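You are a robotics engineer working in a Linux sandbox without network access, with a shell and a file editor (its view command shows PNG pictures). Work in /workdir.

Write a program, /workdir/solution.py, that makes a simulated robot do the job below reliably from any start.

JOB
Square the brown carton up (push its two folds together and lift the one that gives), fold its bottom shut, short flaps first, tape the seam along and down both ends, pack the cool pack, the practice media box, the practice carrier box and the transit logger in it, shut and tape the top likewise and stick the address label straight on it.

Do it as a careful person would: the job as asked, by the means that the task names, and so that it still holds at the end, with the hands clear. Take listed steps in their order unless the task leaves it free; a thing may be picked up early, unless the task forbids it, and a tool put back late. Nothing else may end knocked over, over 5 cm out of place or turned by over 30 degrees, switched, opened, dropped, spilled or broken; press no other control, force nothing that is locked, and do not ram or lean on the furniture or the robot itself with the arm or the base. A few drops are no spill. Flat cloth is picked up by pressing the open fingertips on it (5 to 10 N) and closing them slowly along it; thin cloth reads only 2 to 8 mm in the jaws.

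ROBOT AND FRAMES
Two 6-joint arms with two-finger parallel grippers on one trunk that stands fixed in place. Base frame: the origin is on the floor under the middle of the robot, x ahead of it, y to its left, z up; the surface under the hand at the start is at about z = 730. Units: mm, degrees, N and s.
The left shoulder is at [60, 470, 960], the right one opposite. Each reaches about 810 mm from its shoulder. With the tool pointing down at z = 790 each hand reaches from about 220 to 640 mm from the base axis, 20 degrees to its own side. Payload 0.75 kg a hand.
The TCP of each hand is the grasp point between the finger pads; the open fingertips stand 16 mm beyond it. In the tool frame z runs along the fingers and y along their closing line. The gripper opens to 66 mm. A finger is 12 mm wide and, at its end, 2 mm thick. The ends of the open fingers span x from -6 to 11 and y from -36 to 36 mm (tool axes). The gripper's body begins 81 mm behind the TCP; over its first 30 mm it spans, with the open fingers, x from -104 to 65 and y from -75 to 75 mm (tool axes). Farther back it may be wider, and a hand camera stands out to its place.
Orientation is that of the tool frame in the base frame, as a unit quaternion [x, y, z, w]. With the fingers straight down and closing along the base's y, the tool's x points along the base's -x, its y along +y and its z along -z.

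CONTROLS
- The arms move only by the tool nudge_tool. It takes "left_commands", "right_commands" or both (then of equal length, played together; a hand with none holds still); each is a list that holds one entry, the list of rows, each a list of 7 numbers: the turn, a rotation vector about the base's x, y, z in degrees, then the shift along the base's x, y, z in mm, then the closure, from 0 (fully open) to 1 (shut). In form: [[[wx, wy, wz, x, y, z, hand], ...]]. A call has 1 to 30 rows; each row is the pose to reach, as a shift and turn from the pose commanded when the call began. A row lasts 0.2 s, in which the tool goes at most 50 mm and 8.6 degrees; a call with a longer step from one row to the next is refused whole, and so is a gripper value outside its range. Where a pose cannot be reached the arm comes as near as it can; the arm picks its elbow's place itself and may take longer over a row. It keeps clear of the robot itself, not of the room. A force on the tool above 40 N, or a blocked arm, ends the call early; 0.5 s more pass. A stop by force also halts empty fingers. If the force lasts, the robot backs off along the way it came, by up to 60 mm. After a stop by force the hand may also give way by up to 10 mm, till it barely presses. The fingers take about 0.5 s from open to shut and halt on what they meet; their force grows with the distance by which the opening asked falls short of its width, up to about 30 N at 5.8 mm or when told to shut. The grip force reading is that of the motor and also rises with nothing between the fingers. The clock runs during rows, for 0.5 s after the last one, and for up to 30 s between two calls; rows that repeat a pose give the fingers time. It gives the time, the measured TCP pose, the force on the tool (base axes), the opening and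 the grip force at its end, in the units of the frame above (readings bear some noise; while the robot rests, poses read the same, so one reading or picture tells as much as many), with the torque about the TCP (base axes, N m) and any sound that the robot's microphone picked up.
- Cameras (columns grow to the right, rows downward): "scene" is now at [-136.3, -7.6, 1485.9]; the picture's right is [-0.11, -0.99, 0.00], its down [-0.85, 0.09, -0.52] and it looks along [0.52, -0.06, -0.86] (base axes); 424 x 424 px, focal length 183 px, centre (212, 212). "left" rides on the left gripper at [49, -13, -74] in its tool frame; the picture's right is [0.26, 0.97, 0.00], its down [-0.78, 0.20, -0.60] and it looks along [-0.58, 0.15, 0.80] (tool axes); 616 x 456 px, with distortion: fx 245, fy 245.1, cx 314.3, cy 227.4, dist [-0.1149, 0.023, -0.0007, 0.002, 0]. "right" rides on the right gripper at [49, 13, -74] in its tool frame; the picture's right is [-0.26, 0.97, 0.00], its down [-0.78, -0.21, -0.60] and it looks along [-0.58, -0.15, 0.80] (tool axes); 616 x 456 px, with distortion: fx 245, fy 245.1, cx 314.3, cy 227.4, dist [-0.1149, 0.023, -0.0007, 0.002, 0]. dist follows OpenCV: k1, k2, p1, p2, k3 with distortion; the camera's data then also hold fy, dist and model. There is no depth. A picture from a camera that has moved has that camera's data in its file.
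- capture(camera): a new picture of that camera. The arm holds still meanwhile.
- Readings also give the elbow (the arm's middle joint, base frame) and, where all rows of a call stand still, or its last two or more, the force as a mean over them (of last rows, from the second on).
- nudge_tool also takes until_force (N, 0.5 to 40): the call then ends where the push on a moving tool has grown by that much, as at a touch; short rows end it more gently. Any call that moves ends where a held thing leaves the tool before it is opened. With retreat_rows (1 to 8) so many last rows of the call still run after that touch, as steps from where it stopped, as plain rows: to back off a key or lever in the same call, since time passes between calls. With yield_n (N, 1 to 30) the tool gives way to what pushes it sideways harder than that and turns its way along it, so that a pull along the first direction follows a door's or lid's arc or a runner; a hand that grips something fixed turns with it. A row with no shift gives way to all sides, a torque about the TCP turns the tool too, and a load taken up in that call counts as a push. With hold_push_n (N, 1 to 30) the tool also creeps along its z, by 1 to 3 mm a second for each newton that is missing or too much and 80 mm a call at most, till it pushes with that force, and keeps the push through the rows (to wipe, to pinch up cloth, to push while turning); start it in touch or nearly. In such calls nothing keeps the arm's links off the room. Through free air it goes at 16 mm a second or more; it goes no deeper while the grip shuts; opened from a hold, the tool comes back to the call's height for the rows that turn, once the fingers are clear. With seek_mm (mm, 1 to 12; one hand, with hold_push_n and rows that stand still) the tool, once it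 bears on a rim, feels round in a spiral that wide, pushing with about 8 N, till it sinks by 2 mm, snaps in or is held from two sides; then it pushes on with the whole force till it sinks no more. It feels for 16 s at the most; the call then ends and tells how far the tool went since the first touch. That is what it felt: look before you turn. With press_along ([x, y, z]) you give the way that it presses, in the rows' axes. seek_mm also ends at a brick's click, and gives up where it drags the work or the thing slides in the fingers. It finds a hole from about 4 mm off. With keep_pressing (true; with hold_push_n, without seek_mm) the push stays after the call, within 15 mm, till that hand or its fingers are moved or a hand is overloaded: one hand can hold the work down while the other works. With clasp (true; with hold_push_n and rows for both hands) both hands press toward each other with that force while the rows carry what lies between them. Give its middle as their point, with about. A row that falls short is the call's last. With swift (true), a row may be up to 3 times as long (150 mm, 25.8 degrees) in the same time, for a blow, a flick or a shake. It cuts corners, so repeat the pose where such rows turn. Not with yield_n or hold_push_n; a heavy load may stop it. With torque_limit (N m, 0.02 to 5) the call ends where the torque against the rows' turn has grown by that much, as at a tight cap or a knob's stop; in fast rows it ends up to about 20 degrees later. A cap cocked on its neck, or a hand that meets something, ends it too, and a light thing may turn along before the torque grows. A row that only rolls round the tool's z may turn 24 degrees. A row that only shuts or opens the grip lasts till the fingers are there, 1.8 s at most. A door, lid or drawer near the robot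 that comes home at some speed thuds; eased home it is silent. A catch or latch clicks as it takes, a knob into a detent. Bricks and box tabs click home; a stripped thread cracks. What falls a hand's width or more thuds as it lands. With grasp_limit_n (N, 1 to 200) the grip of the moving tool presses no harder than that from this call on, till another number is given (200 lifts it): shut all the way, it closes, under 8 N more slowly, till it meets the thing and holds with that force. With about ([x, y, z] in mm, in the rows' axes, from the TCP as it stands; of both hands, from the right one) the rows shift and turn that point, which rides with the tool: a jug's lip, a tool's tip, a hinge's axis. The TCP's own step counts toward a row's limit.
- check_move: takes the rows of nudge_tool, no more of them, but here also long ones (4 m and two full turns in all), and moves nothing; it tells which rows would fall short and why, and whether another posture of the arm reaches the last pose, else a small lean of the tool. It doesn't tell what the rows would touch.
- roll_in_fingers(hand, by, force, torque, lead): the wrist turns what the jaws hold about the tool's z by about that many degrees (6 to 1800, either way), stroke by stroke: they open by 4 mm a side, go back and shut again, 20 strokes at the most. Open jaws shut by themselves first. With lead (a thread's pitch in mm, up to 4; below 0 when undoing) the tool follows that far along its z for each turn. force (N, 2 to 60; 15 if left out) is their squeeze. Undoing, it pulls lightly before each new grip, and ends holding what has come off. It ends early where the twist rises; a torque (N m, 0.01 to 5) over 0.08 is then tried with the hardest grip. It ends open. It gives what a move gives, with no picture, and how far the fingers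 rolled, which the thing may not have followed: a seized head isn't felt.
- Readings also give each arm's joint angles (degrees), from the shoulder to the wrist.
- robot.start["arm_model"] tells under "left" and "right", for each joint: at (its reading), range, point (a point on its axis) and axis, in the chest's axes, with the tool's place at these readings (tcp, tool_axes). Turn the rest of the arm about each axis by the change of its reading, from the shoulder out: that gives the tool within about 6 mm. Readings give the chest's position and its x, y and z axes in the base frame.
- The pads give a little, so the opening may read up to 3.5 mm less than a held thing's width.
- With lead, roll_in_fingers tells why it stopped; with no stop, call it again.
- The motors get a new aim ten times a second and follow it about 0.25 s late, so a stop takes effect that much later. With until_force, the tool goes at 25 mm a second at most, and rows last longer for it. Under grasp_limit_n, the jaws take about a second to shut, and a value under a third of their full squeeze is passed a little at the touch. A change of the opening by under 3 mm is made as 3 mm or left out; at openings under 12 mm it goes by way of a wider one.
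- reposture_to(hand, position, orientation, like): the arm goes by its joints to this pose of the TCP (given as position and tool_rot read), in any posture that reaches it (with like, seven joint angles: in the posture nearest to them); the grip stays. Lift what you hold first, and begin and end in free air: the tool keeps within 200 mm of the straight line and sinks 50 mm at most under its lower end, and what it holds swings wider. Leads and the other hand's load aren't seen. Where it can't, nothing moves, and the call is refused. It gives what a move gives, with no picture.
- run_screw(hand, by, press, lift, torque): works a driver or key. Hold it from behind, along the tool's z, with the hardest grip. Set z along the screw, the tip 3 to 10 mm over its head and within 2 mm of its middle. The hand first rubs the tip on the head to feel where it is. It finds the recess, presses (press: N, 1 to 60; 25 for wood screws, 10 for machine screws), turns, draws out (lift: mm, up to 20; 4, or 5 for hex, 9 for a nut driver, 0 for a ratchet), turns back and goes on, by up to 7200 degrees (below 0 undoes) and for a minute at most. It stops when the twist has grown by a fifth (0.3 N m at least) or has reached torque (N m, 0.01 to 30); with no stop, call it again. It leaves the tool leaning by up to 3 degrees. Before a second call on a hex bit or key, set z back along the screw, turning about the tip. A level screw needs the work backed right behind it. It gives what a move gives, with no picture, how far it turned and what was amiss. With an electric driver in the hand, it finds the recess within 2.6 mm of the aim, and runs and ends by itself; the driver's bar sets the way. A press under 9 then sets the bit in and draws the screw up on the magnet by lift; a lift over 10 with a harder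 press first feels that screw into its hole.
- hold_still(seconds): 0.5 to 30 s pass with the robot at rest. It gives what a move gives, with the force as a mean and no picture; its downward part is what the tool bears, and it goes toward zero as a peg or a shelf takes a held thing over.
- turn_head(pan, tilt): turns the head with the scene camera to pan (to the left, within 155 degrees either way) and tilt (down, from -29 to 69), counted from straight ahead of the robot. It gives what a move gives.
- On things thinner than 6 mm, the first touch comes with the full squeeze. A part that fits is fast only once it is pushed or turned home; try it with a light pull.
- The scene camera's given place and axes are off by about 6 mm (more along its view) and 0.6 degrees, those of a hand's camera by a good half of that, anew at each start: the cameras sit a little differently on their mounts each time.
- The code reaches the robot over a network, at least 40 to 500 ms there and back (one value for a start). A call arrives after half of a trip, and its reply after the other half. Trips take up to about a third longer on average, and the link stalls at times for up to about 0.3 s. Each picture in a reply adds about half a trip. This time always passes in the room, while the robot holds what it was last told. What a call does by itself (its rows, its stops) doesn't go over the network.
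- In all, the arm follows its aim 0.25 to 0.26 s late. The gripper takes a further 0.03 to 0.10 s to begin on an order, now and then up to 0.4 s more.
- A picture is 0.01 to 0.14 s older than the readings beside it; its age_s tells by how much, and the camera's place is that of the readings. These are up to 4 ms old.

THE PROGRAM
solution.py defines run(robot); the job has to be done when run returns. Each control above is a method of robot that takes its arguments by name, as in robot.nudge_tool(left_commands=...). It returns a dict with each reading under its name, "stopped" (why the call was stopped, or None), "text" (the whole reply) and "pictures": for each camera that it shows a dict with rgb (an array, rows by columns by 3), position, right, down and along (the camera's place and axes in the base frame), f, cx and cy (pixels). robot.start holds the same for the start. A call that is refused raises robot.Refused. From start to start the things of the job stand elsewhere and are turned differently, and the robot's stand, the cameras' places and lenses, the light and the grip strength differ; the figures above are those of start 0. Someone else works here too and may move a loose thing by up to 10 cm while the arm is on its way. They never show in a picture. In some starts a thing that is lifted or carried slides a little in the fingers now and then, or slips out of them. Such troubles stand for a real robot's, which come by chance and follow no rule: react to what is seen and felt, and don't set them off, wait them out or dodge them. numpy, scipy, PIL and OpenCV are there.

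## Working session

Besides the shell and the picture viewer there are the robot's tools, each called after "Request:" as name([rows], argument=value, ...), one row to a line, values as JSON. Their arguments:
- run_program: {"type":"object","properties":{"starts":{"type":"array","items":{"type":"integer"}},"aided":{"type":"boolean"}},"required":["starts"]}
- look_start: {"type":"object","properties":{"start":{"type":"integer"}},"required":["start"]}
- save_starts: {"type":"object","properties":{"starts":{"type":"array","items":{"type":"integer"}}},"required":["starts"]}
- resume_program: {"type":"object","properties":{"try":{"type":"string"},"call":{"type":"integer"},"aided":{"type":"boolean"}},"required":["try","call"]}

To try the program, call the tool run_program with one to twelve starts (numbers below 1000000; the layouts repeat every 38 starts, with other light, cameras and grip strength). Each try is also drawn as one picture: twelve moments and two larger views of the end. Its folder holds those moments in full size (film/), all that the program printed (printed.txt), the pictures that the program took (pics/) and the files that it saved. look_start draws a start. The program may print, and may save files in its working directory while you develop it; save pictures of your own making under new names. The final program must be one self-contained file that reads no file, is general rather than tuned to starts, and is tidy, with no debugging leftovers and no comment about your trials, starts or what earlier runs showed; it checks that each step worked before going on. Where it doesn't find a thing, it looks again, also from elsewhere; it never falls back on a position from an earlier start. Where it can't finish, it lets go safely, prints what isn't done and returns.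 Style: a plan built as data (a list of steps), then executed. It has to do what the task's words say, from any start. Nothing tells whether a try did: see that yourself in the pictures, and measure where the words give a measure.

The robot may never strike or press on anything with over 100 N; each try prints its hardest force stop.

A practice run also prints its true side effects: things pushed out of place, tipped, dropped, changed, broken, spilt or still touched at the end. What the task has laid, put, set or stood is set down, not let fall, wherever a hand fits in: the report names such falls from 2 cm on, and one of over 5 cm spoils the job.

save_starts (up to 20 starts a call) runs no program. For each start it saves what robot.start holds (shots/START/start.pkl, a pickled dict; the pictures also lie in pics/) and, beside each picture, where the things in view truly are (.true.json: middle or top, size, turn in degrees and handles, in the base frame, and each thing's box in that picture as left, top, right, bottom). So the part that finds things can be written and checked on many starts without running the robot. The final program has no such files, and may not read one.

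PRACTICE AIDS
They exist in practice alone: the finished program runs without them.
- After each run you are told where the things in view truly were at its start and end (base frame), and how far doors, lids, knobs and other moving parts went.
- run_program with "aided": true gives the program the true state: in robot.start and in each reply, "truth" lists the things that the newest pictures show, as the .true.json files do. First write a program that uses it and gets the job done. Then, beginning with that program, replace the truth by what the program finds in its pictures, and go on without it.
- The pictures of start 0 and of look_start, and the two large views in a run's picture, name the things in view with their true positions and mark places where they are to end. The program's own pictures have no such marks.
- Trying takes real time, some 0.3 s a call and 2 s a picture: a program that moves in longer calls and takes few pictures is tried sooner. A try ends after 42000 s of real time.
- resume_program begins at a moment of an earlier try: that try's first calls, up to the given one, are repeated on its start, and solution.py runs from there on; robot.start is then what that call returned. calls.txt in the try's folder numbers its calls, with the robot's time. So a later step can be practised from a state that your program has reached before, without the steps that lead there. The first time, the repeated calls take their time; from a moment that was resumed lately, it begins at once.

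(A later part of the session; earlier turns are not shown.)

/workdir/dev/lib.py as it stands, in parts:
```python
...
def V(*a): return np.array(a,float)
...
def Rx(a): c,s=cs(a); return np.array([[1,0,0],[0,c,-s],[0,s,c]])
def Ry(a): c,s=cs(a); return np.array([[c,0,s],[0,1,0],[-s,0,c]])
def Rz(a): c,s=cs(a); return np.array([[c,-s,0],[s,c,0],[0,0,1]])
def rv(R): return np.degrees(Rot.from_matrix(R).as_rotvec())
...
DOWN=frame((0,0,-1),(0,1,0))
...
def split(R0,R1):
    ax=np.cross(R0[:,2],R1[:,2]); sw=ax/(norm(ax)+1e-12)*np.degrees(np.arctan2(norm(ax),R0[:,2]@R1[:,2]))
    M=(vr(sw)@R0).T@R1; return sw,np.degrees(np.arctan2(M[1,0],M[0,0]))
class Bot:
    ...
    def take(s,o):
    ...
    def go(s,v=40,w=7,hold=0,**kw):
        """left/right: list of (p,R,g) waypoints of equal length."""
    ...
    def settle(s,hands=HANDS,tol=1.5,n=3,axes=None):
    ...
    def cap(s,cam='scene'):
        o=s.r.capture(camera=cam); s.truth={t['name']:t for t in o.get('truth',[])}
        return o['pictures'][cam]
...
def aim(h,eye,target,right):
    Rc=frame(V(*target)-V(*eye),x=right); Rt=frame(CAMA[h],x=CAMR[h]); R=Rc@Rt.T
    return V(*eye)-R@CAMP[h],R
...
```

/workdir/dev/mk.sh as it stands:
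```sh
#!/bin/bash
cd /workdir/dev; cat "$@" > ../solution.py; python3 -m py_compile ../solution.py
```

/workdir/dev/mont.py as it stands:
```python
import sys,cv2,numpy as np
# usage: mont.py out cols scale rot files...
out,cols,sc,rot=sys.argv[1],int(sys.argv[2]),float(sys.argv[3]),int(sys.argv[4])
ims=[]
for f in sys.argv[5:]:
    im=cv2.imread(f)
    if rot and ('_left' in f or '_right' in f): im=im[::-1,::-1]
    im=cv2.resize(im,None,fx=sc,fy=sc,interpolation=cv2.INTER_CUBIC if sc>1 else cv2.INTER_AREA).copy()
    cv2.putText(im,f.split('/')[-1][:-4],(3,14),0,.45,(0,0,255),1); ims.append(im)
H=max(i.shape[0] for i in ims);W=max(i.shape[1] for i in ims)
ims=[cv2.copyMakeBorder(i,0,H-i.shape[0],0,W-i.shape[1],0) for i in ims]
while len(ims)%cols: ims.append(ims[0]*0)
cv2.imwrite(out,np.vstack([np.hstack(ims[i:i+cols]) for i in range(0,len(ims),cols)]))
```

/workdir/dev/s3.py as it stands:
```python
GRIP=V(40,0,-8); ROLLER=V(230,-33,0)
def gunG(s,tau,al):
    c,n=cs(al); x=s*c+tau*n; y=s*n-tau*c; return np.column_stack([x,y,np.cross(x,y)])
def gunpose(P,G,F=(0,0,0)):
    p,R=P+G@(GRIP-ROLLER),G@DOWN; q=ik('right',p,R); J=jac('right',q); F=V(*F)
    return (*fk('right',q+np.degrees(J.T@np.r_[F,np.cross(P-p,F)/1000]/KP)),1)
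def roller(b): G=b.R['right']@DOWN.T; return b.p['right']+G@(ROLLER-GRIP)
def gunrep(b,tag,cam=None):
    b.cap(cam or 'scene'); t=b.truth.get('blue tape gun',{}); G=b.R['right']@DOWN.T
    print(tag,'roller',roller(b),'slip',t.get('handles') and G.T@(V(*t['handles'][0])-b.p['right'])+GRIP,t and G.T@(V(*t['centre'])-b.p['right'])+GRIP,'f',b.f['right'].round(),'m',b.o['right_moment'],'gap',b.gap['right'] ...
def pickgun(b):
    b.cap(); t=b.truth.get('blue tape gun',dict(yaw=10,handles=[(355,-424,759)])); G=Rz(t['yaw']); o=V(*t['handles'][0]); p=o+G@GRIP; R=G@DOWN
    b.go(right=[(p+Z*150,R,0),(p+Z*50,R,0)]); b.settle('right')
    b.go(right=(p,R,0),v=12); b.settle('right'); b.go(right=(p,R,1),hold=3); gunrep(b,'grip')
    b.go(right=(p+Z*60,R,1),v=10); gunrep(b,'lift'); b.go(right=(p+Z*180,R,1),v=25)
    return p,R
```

View /workdir/tmp/m.png

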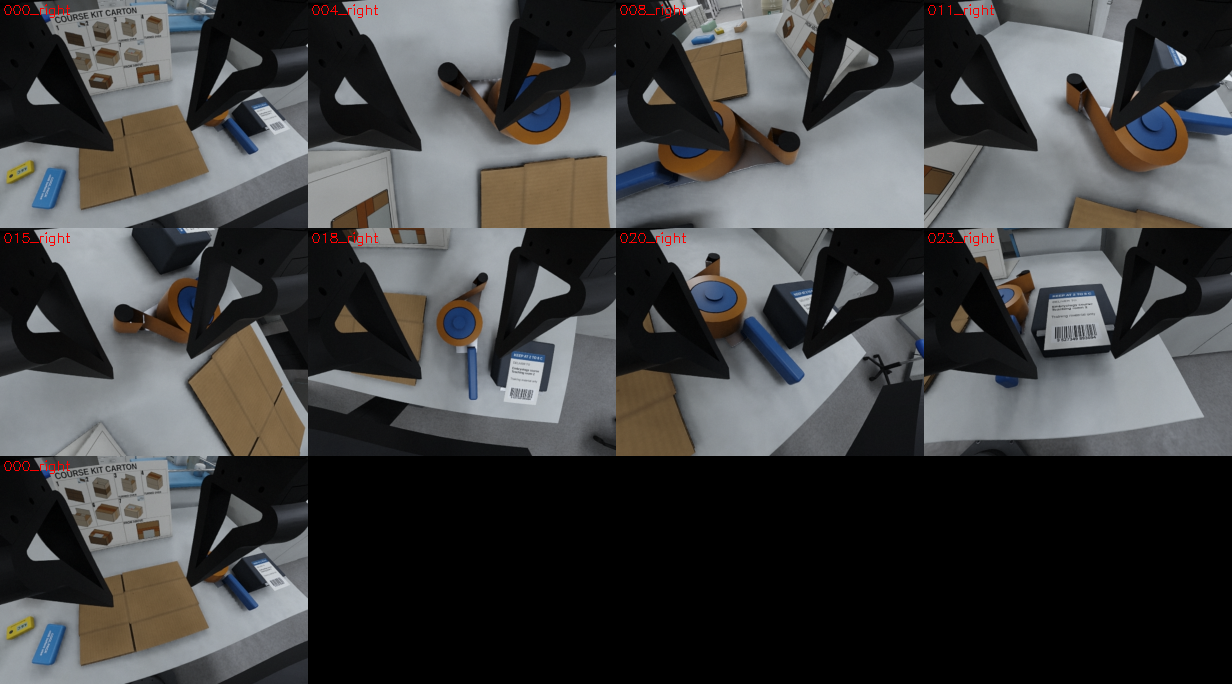

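```bash
cd /workdir && python3 dev/mont.py tmp/m.png 2 1.15 1 runs/004_start3/pics/0{04,08,18,20}_right.png
```

```text
(no output)
```

View /workdir/tmp/m.png

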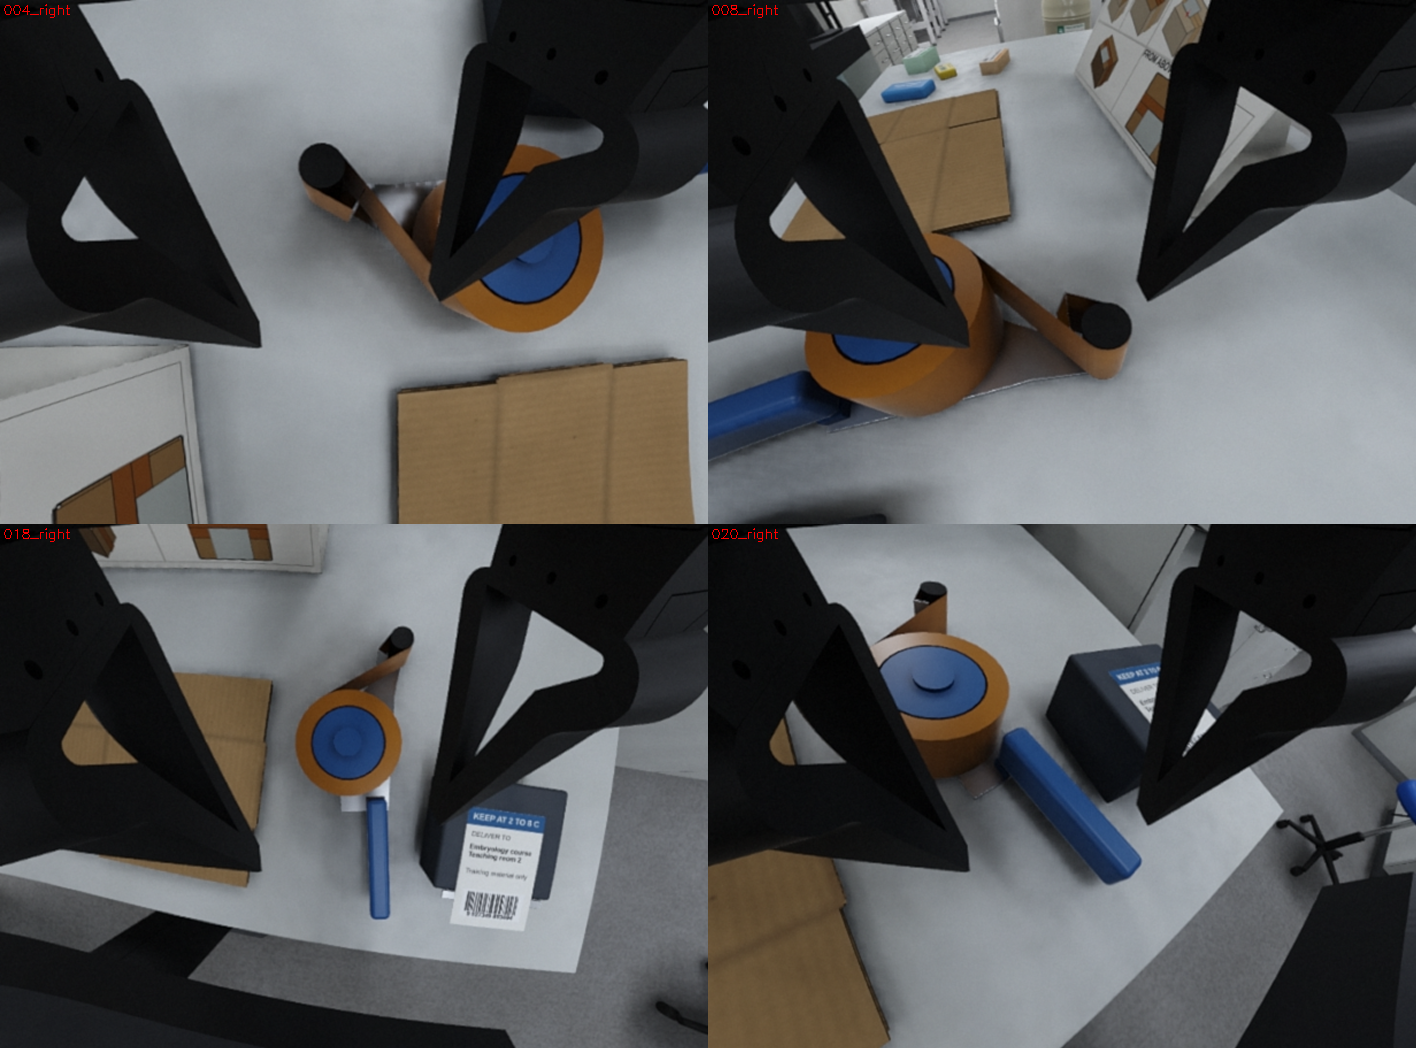

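```bash
cd /workdir && cat > dev/r.py <<'E'
def run(robot):
    b=Bot(robot); b.go(right=(V(400,-420,900),DOWN,0))
    def gun():
        T={}
        for c in ('scene','right'):
            b.cap(c)
            if 'blue tape gun' in b.truth: return b.truth['blue tape gun']
    for be,x,z in ((0,46,0),(0,46,-12),(15,52,0),(25,52,2),(25,52,-5)):
        t=gun(); G=Rz(t['yaw']); o=V(*t['handles'][0]); p=o+G@V(x,0,z); R=G@Ry(-be)@DOWN
        b.go(right=[(p-R[:,2]*45,R,.25)]); b.settle('right')
        b.go(right=(p,R,.25),v=12); b.settle('right'); b.go(right=(p,R,1),hold=3); at=G.T@(b.p['right']-o); g0=b.gap['right'],b.gf['right']
        out=[]
        for dz in (30,60):
            b.go(right=(p+Z*dz,R,1),v=6); b.settle('right',n=1); out.append((gun()['tilt'],round(b.p['right'][2]-p[2]),round(rv(b.R['right']@R.T)[1],1)))
        b.take(robot.hold_still(seconds=5)); print(be,x,z,at,g0,out,gun()['tilt'],b.f['right'])
        b.go(right=(p+Z*3,R,1),v=6); b.go(right=(p+Z*3,R,.25),hold=2); b.go(right=(p-R[:,2]*60,R,.25),v=12)
E
dev/mk.sh lib.py s1.py s2.py s3.py r.py
```

```text
(no output)
```

Request:
run_program(starts=[3], aided=true)

```text
start 3: the program ran to its end; ended at 138 s after 99 calls; force stops 1, the hardest at 40 N; side effects: none; picture: runs/035_start3/film.png
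truly, at the start (base frame, mm): brown carton middle [420.0, -15.0, 732.0], turned -90.0 degrees; cool pack middle [367.0, 174.0, 742.0], turned 162.0 degrees; brown carton inside top [375.0, -15.0, 808.0], turned -90.0 degrees; practice media box middle [363.0, 392.0, 749.0], turned -106.0 degrees; practice carrier box middle [549.0, 256.0, 743.0], turned -108.0 degrees; transit logger middle [432.0, 276.0, 739.0], turned 107.0 degrees; address label middle [375.0, -535.0, 806.0], turned -90.0 degrees; brown carton back bottom flap middle [331.0, -165.0, 741.0], turned to 0.0 degrees (shut 90.0, open 0.0); brown carton back wall middle [420.0, -165.0, 741.0], turned to 178.0 degrees (shut 90.0, open 0.0); brown carton front bottom flap middle [331.0, -15.0, 732.0], turned to 0.0 degrees (shut 90.0, open 0.0); brown carton left bottom flap middle [335.0, 20.0, 738.0], turned to 0.0 degrees (shut 90.0, open 0.0); brown carton left wall middle [420.0, 20.0, 738.0], turned to 2.0 degrees (shut 90.0, open 0.0); brown carton back top flap middle [509.0, -165.0, 741.0], turned to 0.0 degrees (shut 90.0, open 0.0); brown carton front top flap middle [509.0, -15.0, 732.0], turned to 0.0 degrees (shut 90.0, open 0.0); brown carton left top flap middle [505.0, 20.0, 738.0], turned to 0.0 degrees (shut 90.0, open 0.0); blue tape gun middle [444.0, -391.0, 759.0], turned 10.0 degrees
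truly, at the end (base frame, mm): brown carton middle [420.0, -15.0, 732.0], turned -90.0 degrees; cool pack middle [367.0, 174.0, 742.0], turned 162.0 degrees; brown carton inside top [375.0, -15.0, 808.0], turned -90.0 degrees; practice media box middle [363.0, 392.0, 749.0], turned -106.0 degrees; practice carrier box middle [549.0, 256.0, 743.0], turned -108.0 degrees; transit logger middle [432.0, 276.0, 739.0], turned 107.0 degrees; address label middle [367.0, -549.0, 806.0], turned -84.0 degrees; blue tape gun middle [493.0, -403.0, 759.0], turned 20.0 degrees; label feeder middle [393.0, -547.0, 767.0], turned -84.0 degrees; brown carton right wall middle [420.0, -200.0, 734.0], turned to 2.0 degrees (shut 90.0, open 0.0); brown carton right top flap middle [505.0, -200.0, 734.0], turned to -0.0 degrees (shut 90.0, open 0.0); brown carton back wall middle [420.0, -165.0, 741.0], turned to 178.0 degrees (shut 90.0, open 0.0); brown carton back top flap middle [509.0, -165.0, 741.0], turned to 0.0 degrees (shut 90.0, open 0.0); brown carton back bottom flap middle [331.0, -165.0, 741.0], turned to 0.0 degrees (shut 90.0, open 0.0); brown carton left bottom flap middle [335.0, 20.0, 738.0], turned to 0.0 degrees (shut 90.0, open 0.0); brown carton left wall middle [420.0, 20.0, 738.0], turned to 2.0 degrees (shut 90.0, open 0.0)
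truly, parts that move: brown carton back bottom flap turns from 90 (shut) to 0 (open) degrees: 0 at the start, 0 to 0 on the way, 0 at the end; brown carton back wall turns from 90 (shut) to 0 (open) degrees: 178 at the start, 178 to 178 on the way, 178 at the end; brown carton front bottom flap turns from 90 (shut) to 0 (open) degrees: 0 at the start, 0 to 0 on the way, 0 at the end; brown carton left bottom flap turns from 90 (shut) to 0 (open) degrees: 0 at the start, 0 to 0 on the way, 0 at the end; brown carton left wall turns from 90 (shut) to 0 (open) degrees: 2 at the start, 2 to 2 on the way, 2 at the end; brown carton back top flap turns from 90 (shut) to 0 (open) degrees: 0 at the start, 0 to 0 on the way, 0 at the end; brown carton front top flap turns from 90 (shut) to 0 (open) degrees: 0 at the start, 0 to 0 on the way, 0 at the end; brown carton left top flap turns from 90 (shut) to 0 (open) degrees: 0 at the start, 0 to 0 on the way, 0 at the end
0 46 0 [46.8  0.8 -1. ] (21.8, 31.1) [(3, 26, np.float64(0.8)), (2, 60, np.float64(0.2))] 2 [ 1.3  1.2 -9.6]
0 46 -12 [ 46.6  -6.1 -13.2] (19.9, 31.0) [(9, 26, np.float64(1.3)), (17, 59, np.float64(0.3))] 17 [ 1.2  0.1 -8.1]
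STOP stopped in row 4 (right hand): the force on the tool passed its limit at 40 N (the reading
15 52 0 [56.4  0.  12.2] (21.6, 29.4) [(1, 27, np.float64(0.9)), (0, 60, np.float64(0.1))] 0 [ 1.3 -0.7 -8.5]
25 52 2 [51.4 -4.5  0.8] (21.8, 31.1) [(2, 29, np.float64(-0.5)), (2, 62, np.float64(-0.3))] 2 [ 4.8  1.2 -9.2]
25 52 -5 [52.2 -6.6 -4.8] (21.8, 31.0) [(1, 26, np.float64(0.9)), (0, 59, np.float64(0.4))] 1 [ 2.7  1.2 -9.7]
```

```bash
cd /workdir
python3 - <<'E'
s=open('dev/s3.py').read()
s=s.replace("GRIP=V(40,0,-8); ROLLER=V(230,-33,0)","GRIP=V(44,0,-1); ROLLER=V(230,-33,0); HOLD=Ry(-20)@DOWN").replace('G@DOWN','G@HOLD').replace('@DOWN.T','@HOLD.T')
s=s.replace("(p+Z*150,R,0),(p+Z*50,R,0)","(p+Z*150,R,.2),(p-R[:,2]*45,R,.2)").replace("(p,R,0),v=12","(p,R,.2),v=12")
s=s.replace("print(tag,'roller',roller(b),'slip',t.get('handles') and G.T@(V(*t['handles'][0])-b.p['right'])+GRIP,t and","print(tag,'roller',roller(b),'slip',t and").replace("-b.p['right'])+GRIP,'f'","-b.p['right'])+GRIP-V(93,17.5,0),'f'")
open('dev/s3.py','w').write(s)
E
cat > dev/r.py <<'E'
def run(robot):
    b=Bot(robot); b.go(left=aim('left',(430,30,900),(430,-150,790),(1,0,0))+(0,))
    pickgun(b); P=lambda x,z:V(x,-170,750+z); G=lambda a:gunG(-Z,-X,a)
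    b.go(right=[gunpose(P(510,80),G(15)),gunpose(P(510,20),G(15))],v=25,w=5); b.settle('right'); gunrep(b,'above','left')
    b.go(right=gunpose(P(510,-2),G(15),(0,0,-8)),v=4); gunrep(b,'press','left')
    for x in (490,450,400):
        b.go(right=gunpose(P(x,-2),G(15),(0,0,-8)),v=6); gunrep(b,x,'left')
    b.go(right=gunpose(P(390,25),G(15)),v=6); gunrep(b,'up','left')
    for a,x,z in ((45,385,30),(60,380,40),(70,370,55),(70,340,55),(60,325,100)):
        b.go(right=gunpose(P(x,z),G(a)),v=6,w=4); gunrep(b,a,'left')
E
dev/mk.sh lib.py s1.py s2.py s3.py r.py
```

```text
(no output)
```

Request:
run_program(starts=[3], aided=true)

```text
start 3: the program ran to its end; ended at 55 s after 37 calls; force stops 0; side effects: course gun is still touched; picture: runs/036_start3/film.png
truly, at the start (base frame, mm): brown carton middle [420.0, -15.0, 732.0], turned -90.0 degrees; cool pack middle [367.0, 174.0, 742.0], turned 162.0 degrees; brown carton inside top [375.0, -15.0, 808.0], turned -90.0 degrees; practice media box middle [363.0, 392.0, 749.0], turned -106.0 degrees; practice carrier box middle [549.0, 256.0, 743.0], turned -108.0 degrees; transit logger middle [432.0, 276.0, 739.0], turned 107.0 degrees; address label middle [375.0, -535.0, 806.0], turned -90.0 degrees; brown carton back bottom flap middle [331.0, -165.0, 741.0], turned to 0.0 degrees (shut 90.0, open 0.0); brown carton back wall middle [420.0, -165.0, 741.0], turned to 178.0 degrees (shut 90.0, open 0.0); brown carton front bottom flap middle [331.0, -15.0, 732.0], turned to 0.0 degrees (shut 90.0, open 0.0); brown carton left bottom flap middle [335.0, 20.0, 738.0], turned to 0.0 degrees (shut 90.0, open 0.0); brown carton left wall middle [420.0, 20.0, 738.0], turned to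 2.0 degrees (shut 90.0, open 0.0); brown carton back top flap middle [509.0, -165.0, 741.0], turned to 0.0 degrees (shut 90.0, open 0.0); brown carton front top flap middle [509.0, -15.0, 732.0], turned to 0.0 degrees (shut 90.0, open 0.0); brown carton left top flap middle [505.0, 20.0, 738.0], turned to 0.0 degrees (shut 90.0, open 0.0); blue tape gun middle [444.0, -391.0, 759.0], turned 10.0 degrees
truly, at the end (base frame, mm): cool pack middle [367.0, 174.0, 742.0], turned 162.0 degrees; brown carton inside top [375.0, -15.0, 808.0], turned -90.0 degrees; practice media box middle [363.0, 392.0, 749.0], turned -106.0 degrees; practice carrier box middle [549.0, 256.0, 743.0], turned -108.0 degrees; transit logger middle [432.0, 276.0, 739.0], turned 107.0 degrees; address label middle [375.0, -535.0, 806.0], turned -90.0 degrees; blue tape gun middle [471.0, -162.0, 885.0], turned 177.0 degrees; brown carton left wall middle [420.0, 20.0, 738.0], turned to 2.0 degrees (shut 90.0, open 0.0); brown carton front top flap middle [509.0, -15.0, 732.0], turned to 0.0 degrees (shut 90.0, open 0.0); brown carton left top flap middle [505.0, 20.0, 738.0], turned to 0.0 degrees (shut 90.0, open 0.0); brown carton front bottom flap middle [331.0, -15.0, 732.0], turned to 0.0 degrees (shut 90.0, open 0.0); brown carton left bottom flap middle [335.0, 20.0, 738.0], turned to 0.0 degrees (shut 90.0, open 0.0); brown carton back wall middle [420.0, -165.0, 741.0], turned to 178.0 degrees (shut 90.0, open 0.0); brown carton back top flap middle [508.0, -165.0, 741.0], turned to 0.4 degrees (shut 90.0, open 0.0); brown carton back bottom flap middle [331.0, -165.0, 741.0], turned to 0.0 degrees (shut 90.0, open 0.0); carton leaflet middle [789.0, -100.0, 863.0], turned -90.0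 degrees
truly, parts that move: brown carton back bottom flap turns from 90 (shut) to 0 (open) degrees: 0 at the start, 0 to 0 on the way, 0 at the end; brown carton back wall turns from 90 (shut) to 0 (open) degrees: 178 at the start, 178 to 178 on the way, 178 at the end; brown carton front bottom flap turns from 90 (shut) to 0 (open) degrees: 0 at the start, 0 to 0 on the way, 0 at the end; brown carton left bottom flap turns from 90 (shut) to 0 (open) degrees: 0 at the start, 0 to 0 on the way, 0 at the end; brown carton left wall turns from 90 (shut) to 0 (open) degrees: 2 at the start, 2 to 2 on the way, 2 at the end; brown carton back top flap turns from 90 (shut) to 0 (open) degrees: 0 at the start, 0 to 0.4 on the way, 0.4 at the end; brown carton front top flap turns from 90 (shut) to 0 (open) degrees: 0 at the start, 0 to 0 on the way, 0 at the end; brown carton left top flap turns from 90 (shut) to 0 (open) degrees: 0 at the start, 0 to 0 on the way, 0 at the end
grip roller [ 587.4 -416.7  759.4] slip [ 0.8  3.4 -0.4] f [-2. -2.  2.] m [-0.17, 0.03, 0.02] gap 22.1  []
lift roller [ 579.6 -415.   801.5] slip [ 0.   3.4 -3.7] f [  0.   1. -10.] m [-0.13, 0.11, -0.07] gap 21.6  []
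above roller [ 508.9 -169.4  767.3] slip [ -3.8  -1.  -10.6] f [ 10.   3. -10.] m [-0.11, -0.07, -0.11] gap 21.6  []
press roller [ 510.3 -171.7  754.4] slip [ -2.8  -1.6 -10. ] f [-3. -2.  5.] m [-0.22, 0.33, 0.14] gap 21.6  []
490 roller [ 482.8 -172.   751.5] slip [-3.  -2.9 -9. ] f [11.  2.  1.] m [-0.08, 0.68, 0.17] gap 21.8  []
450 roller [ 443.2 -173.1  751.3] slip [-3.2 -2.7 -7.9] f [10.  2. -1.] m [-0.15, 0.53, 0.19] gap 21.8  []
400 roller [ 395.6 -173.4  751.2] slip [-2.8 -2.7 -7.2] f [ 9.  2. -5.] m [0.03, 0.32, 0.16] gap 21.8  []
up roller [ 393.4 -169.   783.7] slip [-3.1 -2.2 -6.3] f [ 9.  3. -8.] m [-0.19, -0.12, -0.07] gap 21.8  []
45 roller [ 387.2 -165.3  793.9] slip [-2.8 -2.1 -7.4] f [-9. -2. -1.] m [-0.02, -0.19, -0.18] gap 21.6  []
60 roller [ 380.  -166.1  799.2] slip [-2.6 -2.5 -8.5] f [-11.  -2.  -2.] m [-0.19, -0.29, -0.05] gap 21.6  []
LIMIT right -1.9721109489023405 [ 11.4  72.   44.8  80.6  93.6 133.6]
70 roller [ 368.1 -163.5  812.8] slip [-2.7 -1.1 -7.4] f [-12.  -3.  -0.] m [-0.21, -0.33, -0.07] gap 21.6  []
LIMIT right -0.5561815515649471 [ 12.1  64.8  60.3  80.6  91.7 125.4]
70 roller [ 339.2 -165.2  812.1] slip [-1.3 -1.6 -7.5] f [12.  2. -8.] m [0.1, -0.1, 0.17] gap 21.6  []
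60 roller [ 326.1 -166.1  855. ] slip [-2.3 -0.9 -6.7] f [11.  2. -9.] m [0.11, -0.09, 0.01] gap 21.6  []
```

```bash
cd /workdir && python3 dev/mont.py tmp/m.png 3 0.8 0 $(ls runs/036_start3/pics/*left.png | sed -n '3p;5p;6p;7p;9p;12p')
```

```text
(no output)
```

View /workdir/tmp/m.png

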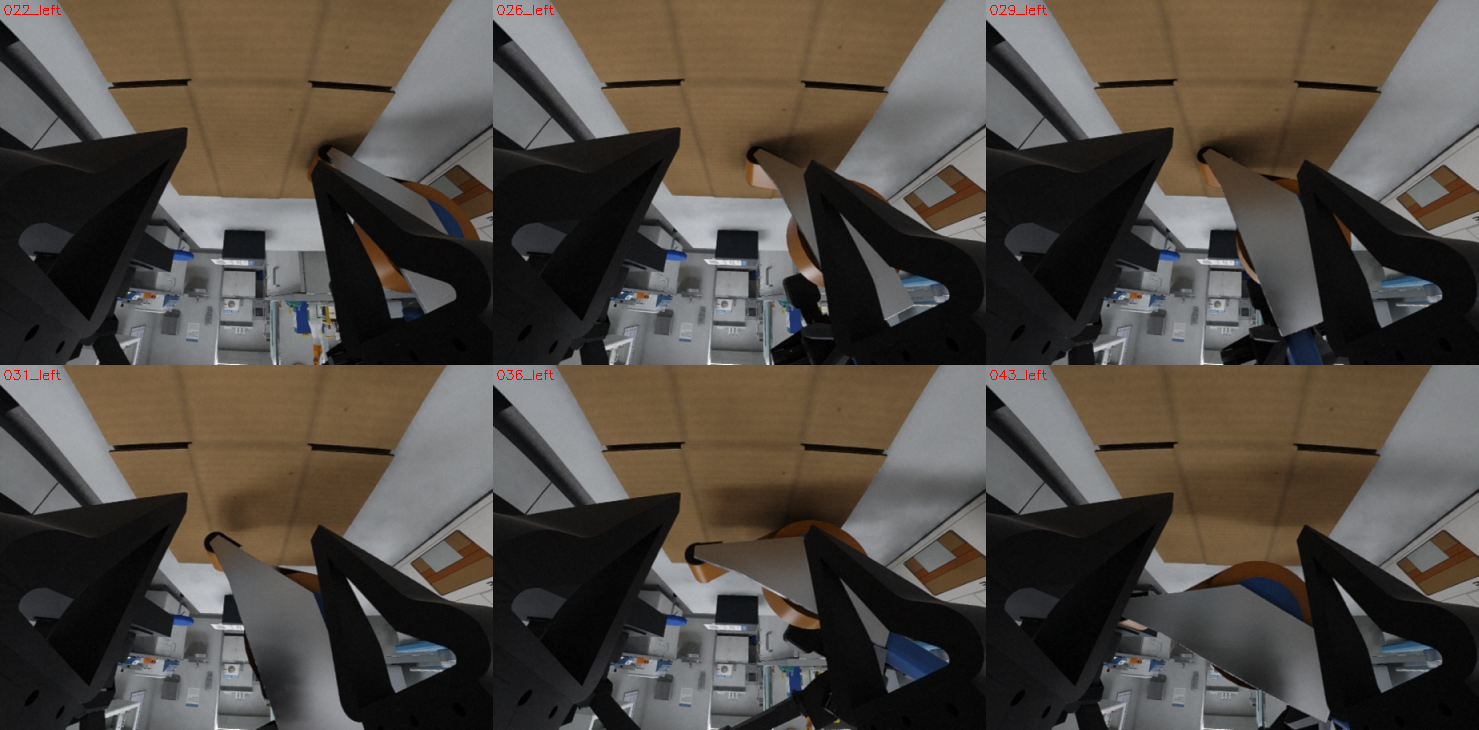

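```bash
cd /workdir && sed -i 's/HOLD=Ry(-20)/HOLD=Ry(-29)/' dev/s3.py && cat > dev/r.py <<'E'
def run(robot):
    b=Bot(robot); b.go(left=aim('left',(430,30,900),(430,-150,830),(1,0,0))+(0,))
    pickgun(b); P=lambda x,z:V(x,-170,750+z); G=lambda a:gunG(-Z,-X,a)
    b.go(right=[gunpose(P(510,80),G(15)),gunpose(P(510,20),G(15))],v=25,w=5); b.settle('right'); gunrep(b,'above','left')
    for a,x0 in ((15,510),(36,450),(-30,420)):
        b.go(right=gunpose(P(x0,15),G(a)),v=10,w=4); b.settle('right',n=1)
        b.go(right=gunpose(P(x0,-2),G(a),(0,0,-14)),v=4,hold=5); gunrep(b,'press','left')
        b.go(right=gunpose(P(x0-50,-2),G(a),(0,0,-14)),v=4); gunrep(b,a,'left')
        b.go(right=gunpose(P(x0-55,25),G(a)),v=6); gunrep(b,'up','left')
E
dev/mk.sh lib.py s1.py s2.py s3.py r.py
```

```text
(no output)
```

Request:
run_program(starts=[3], aided=true)

```text
start 3: the program ran to its end; ended at 78 s after 45 calls; force stops 1, the hardest at 40 N; side effects: course gun is still touched; picture: runs/037_start3/film.png
truly, at the start (base frame, mm): brown carton middle [420.0, -15.0, 732.0], turned -90.0 degrees; cool pack middle [367.0, 174.0, 742.0], turned 162.0 degrees; brown carton inside top [375.0, -15.0, 808.0], turned -90.0 degrees; practice media box middle [363.0, 392.0, 749.0], turned -106.0 degrees; practice carrier box middle [549.0, 256.0, 743.0], turned -108.0 degrees; transit logger middle [432.0, 276.0, 739.0], turned 107.0 degrees; address label middle [375.0, -535.0, 806.0], turned -90.0 degrees; brown carton back bottom flap middle [331.0, -165.0, 741.0], turned to 0.0 degrees (shut 90.0, open 0.0); brown carton back wall middle [420.0, -165.0, 741.0], turned to 178.0 degrees (shut 90.0, open 0.0); brown carton front bottom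 flap middle [331.0, -15.0, 732.0], turned to 0.0 degrees (shut 90.0, open 0.0); brown carton left bottom flap middle [335.0, 20.0, 738.0], turned to 0.0 degrees (shut 90.0, open 0.0); brown carton left wall middle [420.0, 20.0, 738.0], turned to 2.0 degrees (shut 90.0, open 0.0); brown carton back top flap middle [509.0, -165.0, 741.0], turned to 0.0 degrees (shut 90.0, open 0.0); brown carton front top flap middle [509.0, -15.0, 732.0], turned to 0.0 degrees (shut 90.0, open 0.0); brown carton left top flap middle [505.0, 20.0, 738.0], turned to 0.0 degrees (shut 90.0, open 0.0); blue tape gun middle [444.0, -391.0, 759.0], turned 10.0 degrees
truly, at the end (base frame, mm): cool pack middle [367.0, 174.0, 742.0], turned 162.0 degrees; brown carton inside top [375.0, -15.0, 808.0], turned -90.0 degrees; practice media box middle [363.0, 392.0, 749.0], turned -106.0 degrees; practice carrier box middle [549.0, 256.0, 743.0], turned -108.0 degrees; transit logger middle [432.0, 276.0, 739.0], turned 107.0 degrees; address label middle [375.0, -535.0, 806.0], turned -90.0 degrees; blue tape gun middle [338.0, -153.0, 910.0], turned 6.0 degrees; brown carton left wall middle [420.0, 20.0, 738.0], turned to 2.0 degrees (shut 90.0, open 0.0); brown carton front top flap middle [509.0, -15.0, 732.0], turned to 0.0 degrees (shut 90.0, open 0.0); brown carton left top flap middle [505.0, 20.0, 738.0], turned to 0.0 degrees (shut 90.0, open 0.0); brown carton front bottom flap middle [331.0, -15.0, 732.0], turned to 0.0 degrees (shut 90.0, open 0.0); brown carton left bottom flap middle [335.0, 20.0, 738.0], turned to -0.0 degrees (shut 90.0, open 0.0); brown carton back wall middle [420.0, -165.0, 741.0], turned to 178.0 degrees (shut 90.0, open 0.0); brown carton back top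 flap middle [509.0, -165.0, 741.0], turned to 0.4 degrees (shut 90.0, open 0.0); brown carton back bottom flap middle [331.0, -165.0, 741.0], turned to 0.0 degrees (shut 90.0, open 0.0); carton leaflet middle [789.0, -100.0, 863.0], turned -90.0 degrees
truly, parts that move: brown carton back bottom flap turns from 90 (shut) to 0 (open) degrees: 0 at the start, 0 to 0 on the way, 0 at the end; brown carton back wall turns from 90 (shut) to 0 (open) degrees: 178 at the start, 178 to 178 on the way, 178 at the end; brown carton front bottom flap turns from 90 (shut) to 0 (open) degrees: 0 at the start, 0 to 0 on the way, 0 at the end; brown carton left bottom flap turns from 90 (shut) to 0 (open) degrees: 0 at the start, 0 to 0 on the way, -0 at the end; brown carton left wall turns from 90 (shut) to 0 (open) degrees: 2 at the start, 2 to 2 on the way, 2 at the end; brown carton back top flap turns from 90 (shut) to 0 (open) degrees: 0 at the start, 0 to 0.6 on the way, 0.4 at the end; brown carton front top flap turns from 90 (shut) to 0 (open) degrees: 0 at the start, 0 to 0 on the way, 0 at the end; brown carton left top flap turns from 90 (shut) to 0 (open) degrees: 0 at the start, 0 to 0 on the way, 0 at the end
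e from this posture; short by 24.0 mm and 1.0 degrees)"]
TEXT ["right hand out of reach, approached as far as the arm can: row 1 (row 1: the arm can't take that pose from this posture; short by 24.0 mm and 1.0 degrees)"]
TEXT ["right hand out of reach, approached as far as the arm can: row 1 (row 1: the arm can't take that pose from this posture; short by 22.0 mm and 1.0 degrees)"]
TEXT ["right hand out of reach, approached as far as the arm can: row 1 (row 1: the arm can't take that pose from this posture; short by 10.0 mm and 0.0 degrees)"]
TEXT ["right hand out of reach, approached as far as the arm can: row 1 (row 1: the arm can't take that pose from this posture; short by 29.0 mm and 0.0 degrees)"]
TEXT ["right hand out of reach, approached as far as the arm can: row 1 (row 1: the arm can't take that pose from this posture; short by 27.0 mm and 0.0 degrees)"]
STOP stopped in row 2 (right hand): the force on the tool passed its limit at 40 N (the reading
grip roller [ 576.9 -424.7  771.4] slip [ 11.1   3.8 -15.4] f [ 3.  0. -1.] m [0.13, -0.35, 0.15] gap 21.6  []
lift roller [ 569.1 -431.6  817.8] slip [ 12.3  -0.2 -16.8] f [ 3. -1. -9.] m [-0.08, 0.27, -0.01] gap 21.6  []
above roller [ 509.9 -169.5  766.4] slip [  6.2  -1.9 -24.9] f [-7. -1. -6.] m [-0.05, -0.11, -0.18] gap 21.6  []
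press roller [ 497.6 -171.9  741.7] slip [  8.3 -12.5 -25.5] f [ 1. -2. 10.] m [0.26, 1.29, 0.17] gap 24.7  []
15 roller [ 441.7 -178.2  731.5] slip [  7.6 -15.6 -21.1] f [11.  2.  2.] m [0.1, 1.19, 0.15] gap 26.2  []
up roller [ 449.8 -172.   761.9] slip [  8.2  -3.8 -21.9] f [ 2.  1. -8.] m [-0.17, -0.09, -0.08] gap 22.1  []
LIMIT right 0.413137887826025 [ 12.   69.6  27.4  66.7  93.3 121.8]
LIMIT right -1.075794077702497 [ 12.2  71.1  32.1  63.7  90.3 114.6]
press roller [ 450.  -169.8  754.8] slip [  9.8  -5.9 -23.7] f [ 6.  0. 15.] m [0.35, 1.04, 0.1] gap 22.1  []
LIMIT right 0.7524904013170044 [ 13.3  55.9  62.4  64.8  82.8 100.9]
36 roller [ 408.8 -171.3  752.3] slip [  9.3  -6.2 -23. ] f [ 9.  1. 15.] m [0.22, 0.79, 0.18] gap 22.1  []
up roller [ 395.1 -171.9  763.9] slip [  8.7  -3.1 -22.7] f [14.  4. -9.] m [-0.2, -0.26, -0.11] gap 21.6  []
press roller [ 423.8 -173.3  750.5] slip [  0.6   5.  -21.4] f [-0.  0. 13.] m [0.38, -0.99, 0.06] gap 23.5  []
-30 roller [ 376.7 -182.2  746.5] slip [ -0.7   7.1 -20.4] f [5. 1. 6.] m [0.5, -1.09, 0.08] gap 24.2  []
up roller [ 359.3 -175.6  769.8] slip [  3.8  -1.  -21.2] f [ 2. -0. -9.] m [-0.04, 0.19, 0.13] gap 21.6  []
```

```bash
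cd /workdir && python3 - <<'E'
import cv2,glob,numpy as np
f=sorted(glob.glob('runs/037_start3/pics/*left.png'))[2:]
ims=[cv2.resize(cv2.imread(x)[60:250,200:480],None,fx=1.5,fy=1.5,interpolation=cv2.INTER_CUBIC)[::-1,::-1] for x in f]
cv2.imwrite('tmp/m.png',np.vstack([np.hstack(ims[i:i+3]) for i in (0,3,6)]))
E
```

```text
(no output)
```

View /workdir/tmp/m.png

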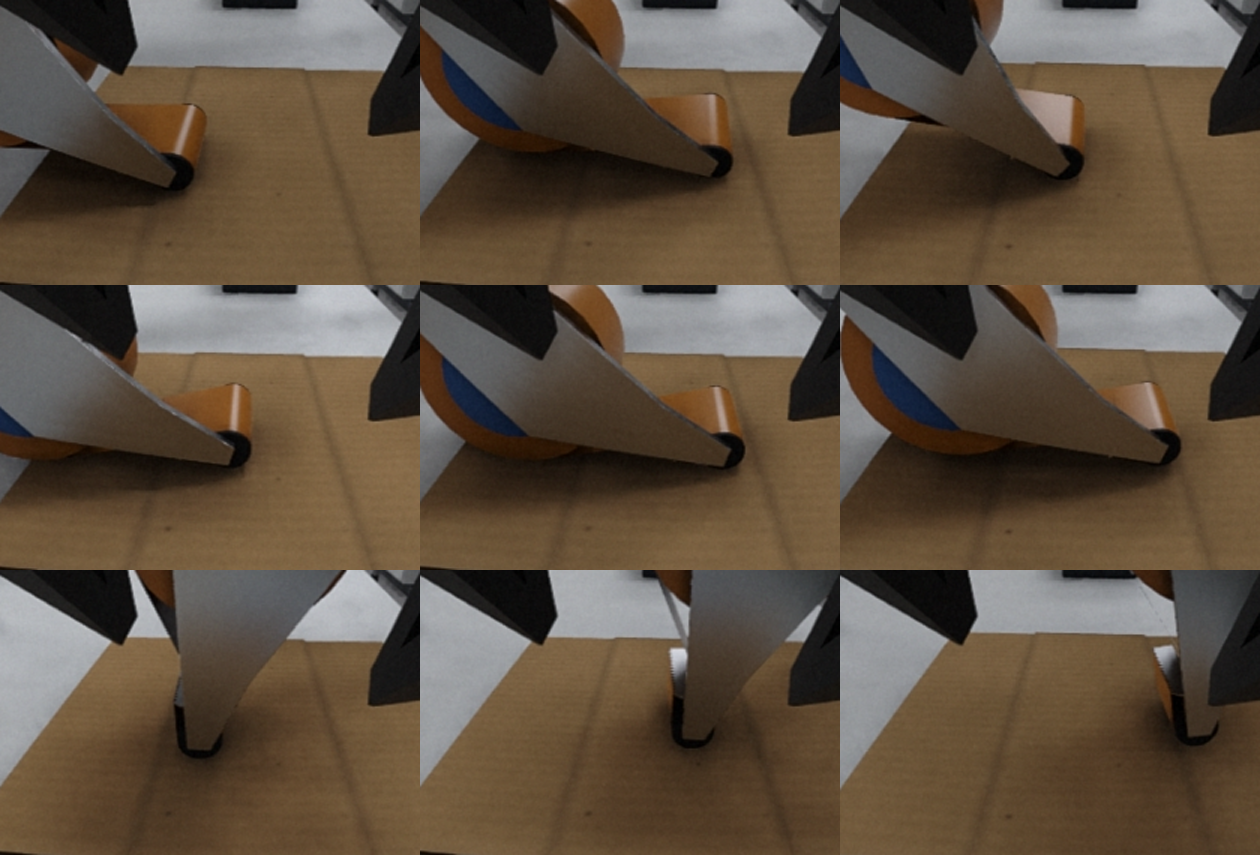

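```bash
cd /workdir
sed -i 's/HOLD=Ry(-29)/HOLD=Ry(-4)/; s/GRIP=V(44,0,-1)/GRIP=V(46,0,0)/' dev/s3.py && python3 - <<'E'
s=open('/workdir/dev/s3.py').read()
s=s.replace("b.go(right=(p+Z*60,R,1),v=10); gunrep(b,'lift'); b.go(right=(p+Z*180,R,1),v=25)","b.go(right=(p+Z*80,R,1),v=5); gunrep(b,'lift'); b.go(right=(p+Z*150,Rx(70)@R,1),v=6,w=3); gunrep(b,'roll')")
open('/workdir/dev/s3.py','w').write(s)
E
cat > dev/r.py <<'E'
def run(robot):
    b=Bot(robot); b.go(left=aim('left',(430,220,900),(430,20,830),(1,0,0))+(0,))
    pickgun(b); P=lambda x,z:V(x,20,750+z); G=lambda a:gunG(-Z,-X,a)
    b.go(right=[gunpose(P(445,80),G(-10)),gunpose(P(445,20),G(-10))],v=15,w=4); b.settle('right'); gunrep(b,'above','left')
    for a,x0 in ((-10,445),(25,430),(-45,430)):
        b.go(right=gunpose(P(x0,15),G(a)),v=10,w=4); b.settle('right',n=1); F=(0,0,-14 if a==-10 else -6)
        b.go(right=gunpose(P(x0,-3),G(a),F),v=4,hold=5); gunrep(b,'press','left')
        b.go(right=gunpose(P(x0-70,-3),G(a),F),v=4); gunrep(b,a,'left')
        b.go(right=gunpose(P(x0-75,25),G(a)),v=6); gunrep(b,'up','left')
E
dev/mk.sh lib.py s1.py s2.py s3.py r.py; cat > dev/crop.py <<'E'
import cv2,glob,sys,numpy as np
pat,x0,x1,y0,y1,sc,cols=sys.argv[1],*map(int,sys.argv[2:6]),float(sys.argv[6]),int(sys.argv[7])
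f=sorted(glob.glob(pat))
if len(sys.argv)>8: f=eval('f['+sys.argv[8]+']')
ims=[]
for x in f:
    im=cv2.resize(cv2.imread(x)[y0:y1,x0:x1],None,fx=sc,fy=sc,interpolation=cv2.INTER_CUBIC)
    if 'scene' not in x: im=im[::-1,::-1].copy()
    cv2.putText(im,x.split('/')[-1][:3],(2,12),0,.45,(0,0,255),1); ims.append(im)
while len(ims)%cols: ims.append(ims[0]*0)
cv2.imwrite('/workdir/tmp/m.png',np.vstack([np.hstack(ims[i:i+cols]) for i in range(0,len(ims),cols)]))
E
```

```text
(no output)
```

Request:
run_program(starts=[3], aided=true)

```text
start 3: the program ran to its end; ended at 82 s after 41 calls; force stops 0; side effects: course gun is still touched; picture: runs/038_start3/film.png
truly, at the start (base frame, mm): brown carton middle [420.0, -15.0, 732.0], turned -90.0 degrees; cool pack middle [367.0, 174.0, 742.0], turned 162.0 degrees; brown carton inside top [375.0, -15.0, 808.0], turned -90.0 degrees; practice media box middle [363.0, 392.0, 749.0], turned -106.0 degrees; practice carrier box middle [549.0, 256.0, 743.0], turned -108.0 degrees; transit logger middle [432.0, 276.0, 739.0], turned 107.0 degrees; address label middle [375.0, -535.0, 806.0], turned -90.0 degrees; brown carton back bottom flap middle [331.0, -165.0, 741.0], turned to 0.0 degrees (shut 90.0, open 0.0); brown carton back wall middle [420.0, -165.0, 741.0], turned to 178.0 degrees (shut 90.0, open 0.0); brown carton front bottom flap middle [331.0, -15.0, 732.0], turned to 0.0 degrees (shut 90.0, open 0.0); brown carton left bottom flap middle [335.0, 20.0, 738.0], turned to 0.0 degrees (shut 90.0, open 0.0); brown carton left wall middle [420.0, 20.0, 738.0], turned to 2.0 degrees (shut 90.0, open 0.0); brown carton back top flap middle [509.0, -165.0, 741.0], turned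 to 0.0 degrees (shut 90.0, open 0.0); brown carton front top flap middle [509.0, -15.0, 732.0], turned to 0.0 degrees (shut 90.0, open 0.0); brown carton left top flap middle [505.0, 20.0, 738.0], turned to 0.0 degrees (shut 90.0, open 0.0); blue tape gun middle [444.0, -391.0, 759.0], turned 10.0 degrees
truly, at the end (base frame, mm): brown carton middle [420.0, -15.0, 732.0], turned -90.0 degrees; cool pack middle [367.0, 174.0, 742.0], turned 162.0 degrees; brown carton inside top [375.0, -15.0, 808.0], turned -90.0 degrees; practice media box middle [363.0, 392.0, 749.0], turned -106.0 degrees; practice carrier box middle [549.0, 256.0, 743.0], turned -108.0 degrees; transit logger middle [432.0, 276.0, 739.0], turned 107.0 degrees; address label middle [375.0, -535.0, 806.0], turned -90.0 degrees; blue tape gun middle [288.0, 16.0, 911.0], turned -7.0 degrees; brown carton left wall middle [420.0, 20.0, 738.0], turned to 2.0 degrees (shut 90.0, open 0.0); brown carton left top flap middle [505.0, 20.0, 738.0], turned to 0.0 degrees (shut 90.0, open 0.0); brown carton left bottom flap middle [335.0, 20.0, 738.0], turned to 0.4 degrees (shut 90.0, open 0.0); brown carton front bottom flap middle [331.0, -15.0, 732.0], turned to 0.0 degrees (shut 90.0, open 0.0); brown carton front top flap middle [509.0, -15.0, 732.0], turned to 0.0 degrees (shut 90.0, open 0.0); brown carton back bottom flap middle [331.0, -165.0, 741.0], turned to 0.0 degrees (shut 90.0, open 0.0); brown carton back wall middle [420.0, -165.0, 741.0], turned to 178.0 degrees (shut 90.0, open 0.0); brown carton back top flap middle [509.0, -165.0, 741.0], turned to 0.0 degrees (shut 90.0, open 0.0)
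truly, parts that move: brown carton back bottom flap turns from 90 (shut) to 0 (open) degrees: 0 at the start, 0 to 0 on the way, 0 at the end; brown carton back wall turns from 90 (shut) to 0 (open) degrees: 178 at the start, 178 to 178 on the way, 178 at the end; brown carton front bottom flap turns from 90 (shut) to 0 (open) degrees: 0 at the start, 0 to 0 on the way, 0 at the end; brown carton left bottom flap turns from 90 (shut) to 0 (open) degrees: 0 at the start, 0 to 0.4 on the way, 0.4 at the end; brown carton left wall turns from 90 (shut) to 0 (open) degrees: 2 at the start, 2 to 2 on the way, 2 at the end; brown carton back top flap turns from 90 (shut) to 0 (open) degrees: 0 at the start, 0 to 0 on the way, 0 at the end; brown carton front top flap turns from 90 (shut) to 0 (open) degrees: 0 at the start, 0 to 0 on the way, 0 at the end; brown carton left top flap turns from 90 (shut) to 0 (open) degrees: 0 at the start, 0 to 0 on the way, 0 at the end
grip roller [ 586.9 -418.4  759.1] slip [0.9 2.  0.7] f [ 1. -1.  4.] m [0.23, 0.31, -0.09] gap 21.8  []
lift roller [ 578.1 -417.7  818.7] slip [ 1.   2.5 -0.8] f [ 1.  1. -9.] m [-0.17, 0.09, 0.0] gap 21.6  []
roll roller [ 582.8 -417.   894. ] slip [ 0.5  1.  -4.2] f [-4.  1. -2.] m [-0.28, 0.26, -0.01] gap 21.6  []
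above roller [445.2  19.2 764.7] slip [-3.5 -4.8 -4.4] f [-1. -2. -5.] m [-0.22, 0.08, -0.1] gap 21.6  []
press roller [445.9  23.2 753.2] slip [-4.8 -5.2 -3. ] f [-2. -0. 20.] m [-0.25, 0.04, 0.01] gap 21.6  []
-10 roller [395.   17.6 752.2] slip [-5.8 -3.9 -0.9] f [ 5.  4. 15.] m [-0.01, -0.59, 0.0] gap 21.8  []
up roller [370.1  18.6 766.8] slip [-5.3 -3.4 -0.9] f [  3.   3. -10.] m [0.19, 0.19, 0.02] gap 21.6  []
press roller [425.   19.7 749.9] slip [-2.2 -4.8 -3.1] f [2. 0. 5.] m [0.17, 0.74, 0.11] gap 21.6  []
25 roller [349.   15.7 739.6] slip [-0.7 -8.7 -0.9] f [ 8.  5. -3.] m [0.11, 0.77, 0.1] gap 22.6  []
up roller [355.9  16.4 758.6] slip [-1.2 -5.4 -3.3] f [  9.   6. -10.] m [0.11, -0.07, 0.16] gap 21.6  []
press roller [429.4  17.1 753.9] slip [-8.1 -4.   2.8] f [-1.  1.  3.] m [-0.11, -0.15, -0.09] gap 21.6  []
-45 roller [368.2  13.2 750.8] slip [-8.2 -2.6  3.5] f [ 3.  5. -4.] m [0.03, -0.53, 0.15] gap 21.6  []
up roller [356.6  17.2 775.5] slip [-7.2 -2.9  3.2] f [  3.   5. -11.] m [0.17, 0.24, 0.04] gap 21.6  []
```

```bash
cd /workdir && python3 dev/crop.py 'runs/038_start3/pics/*left.png' 200 480 60 250 1.3 3 2:
```

```text
(no output)
```

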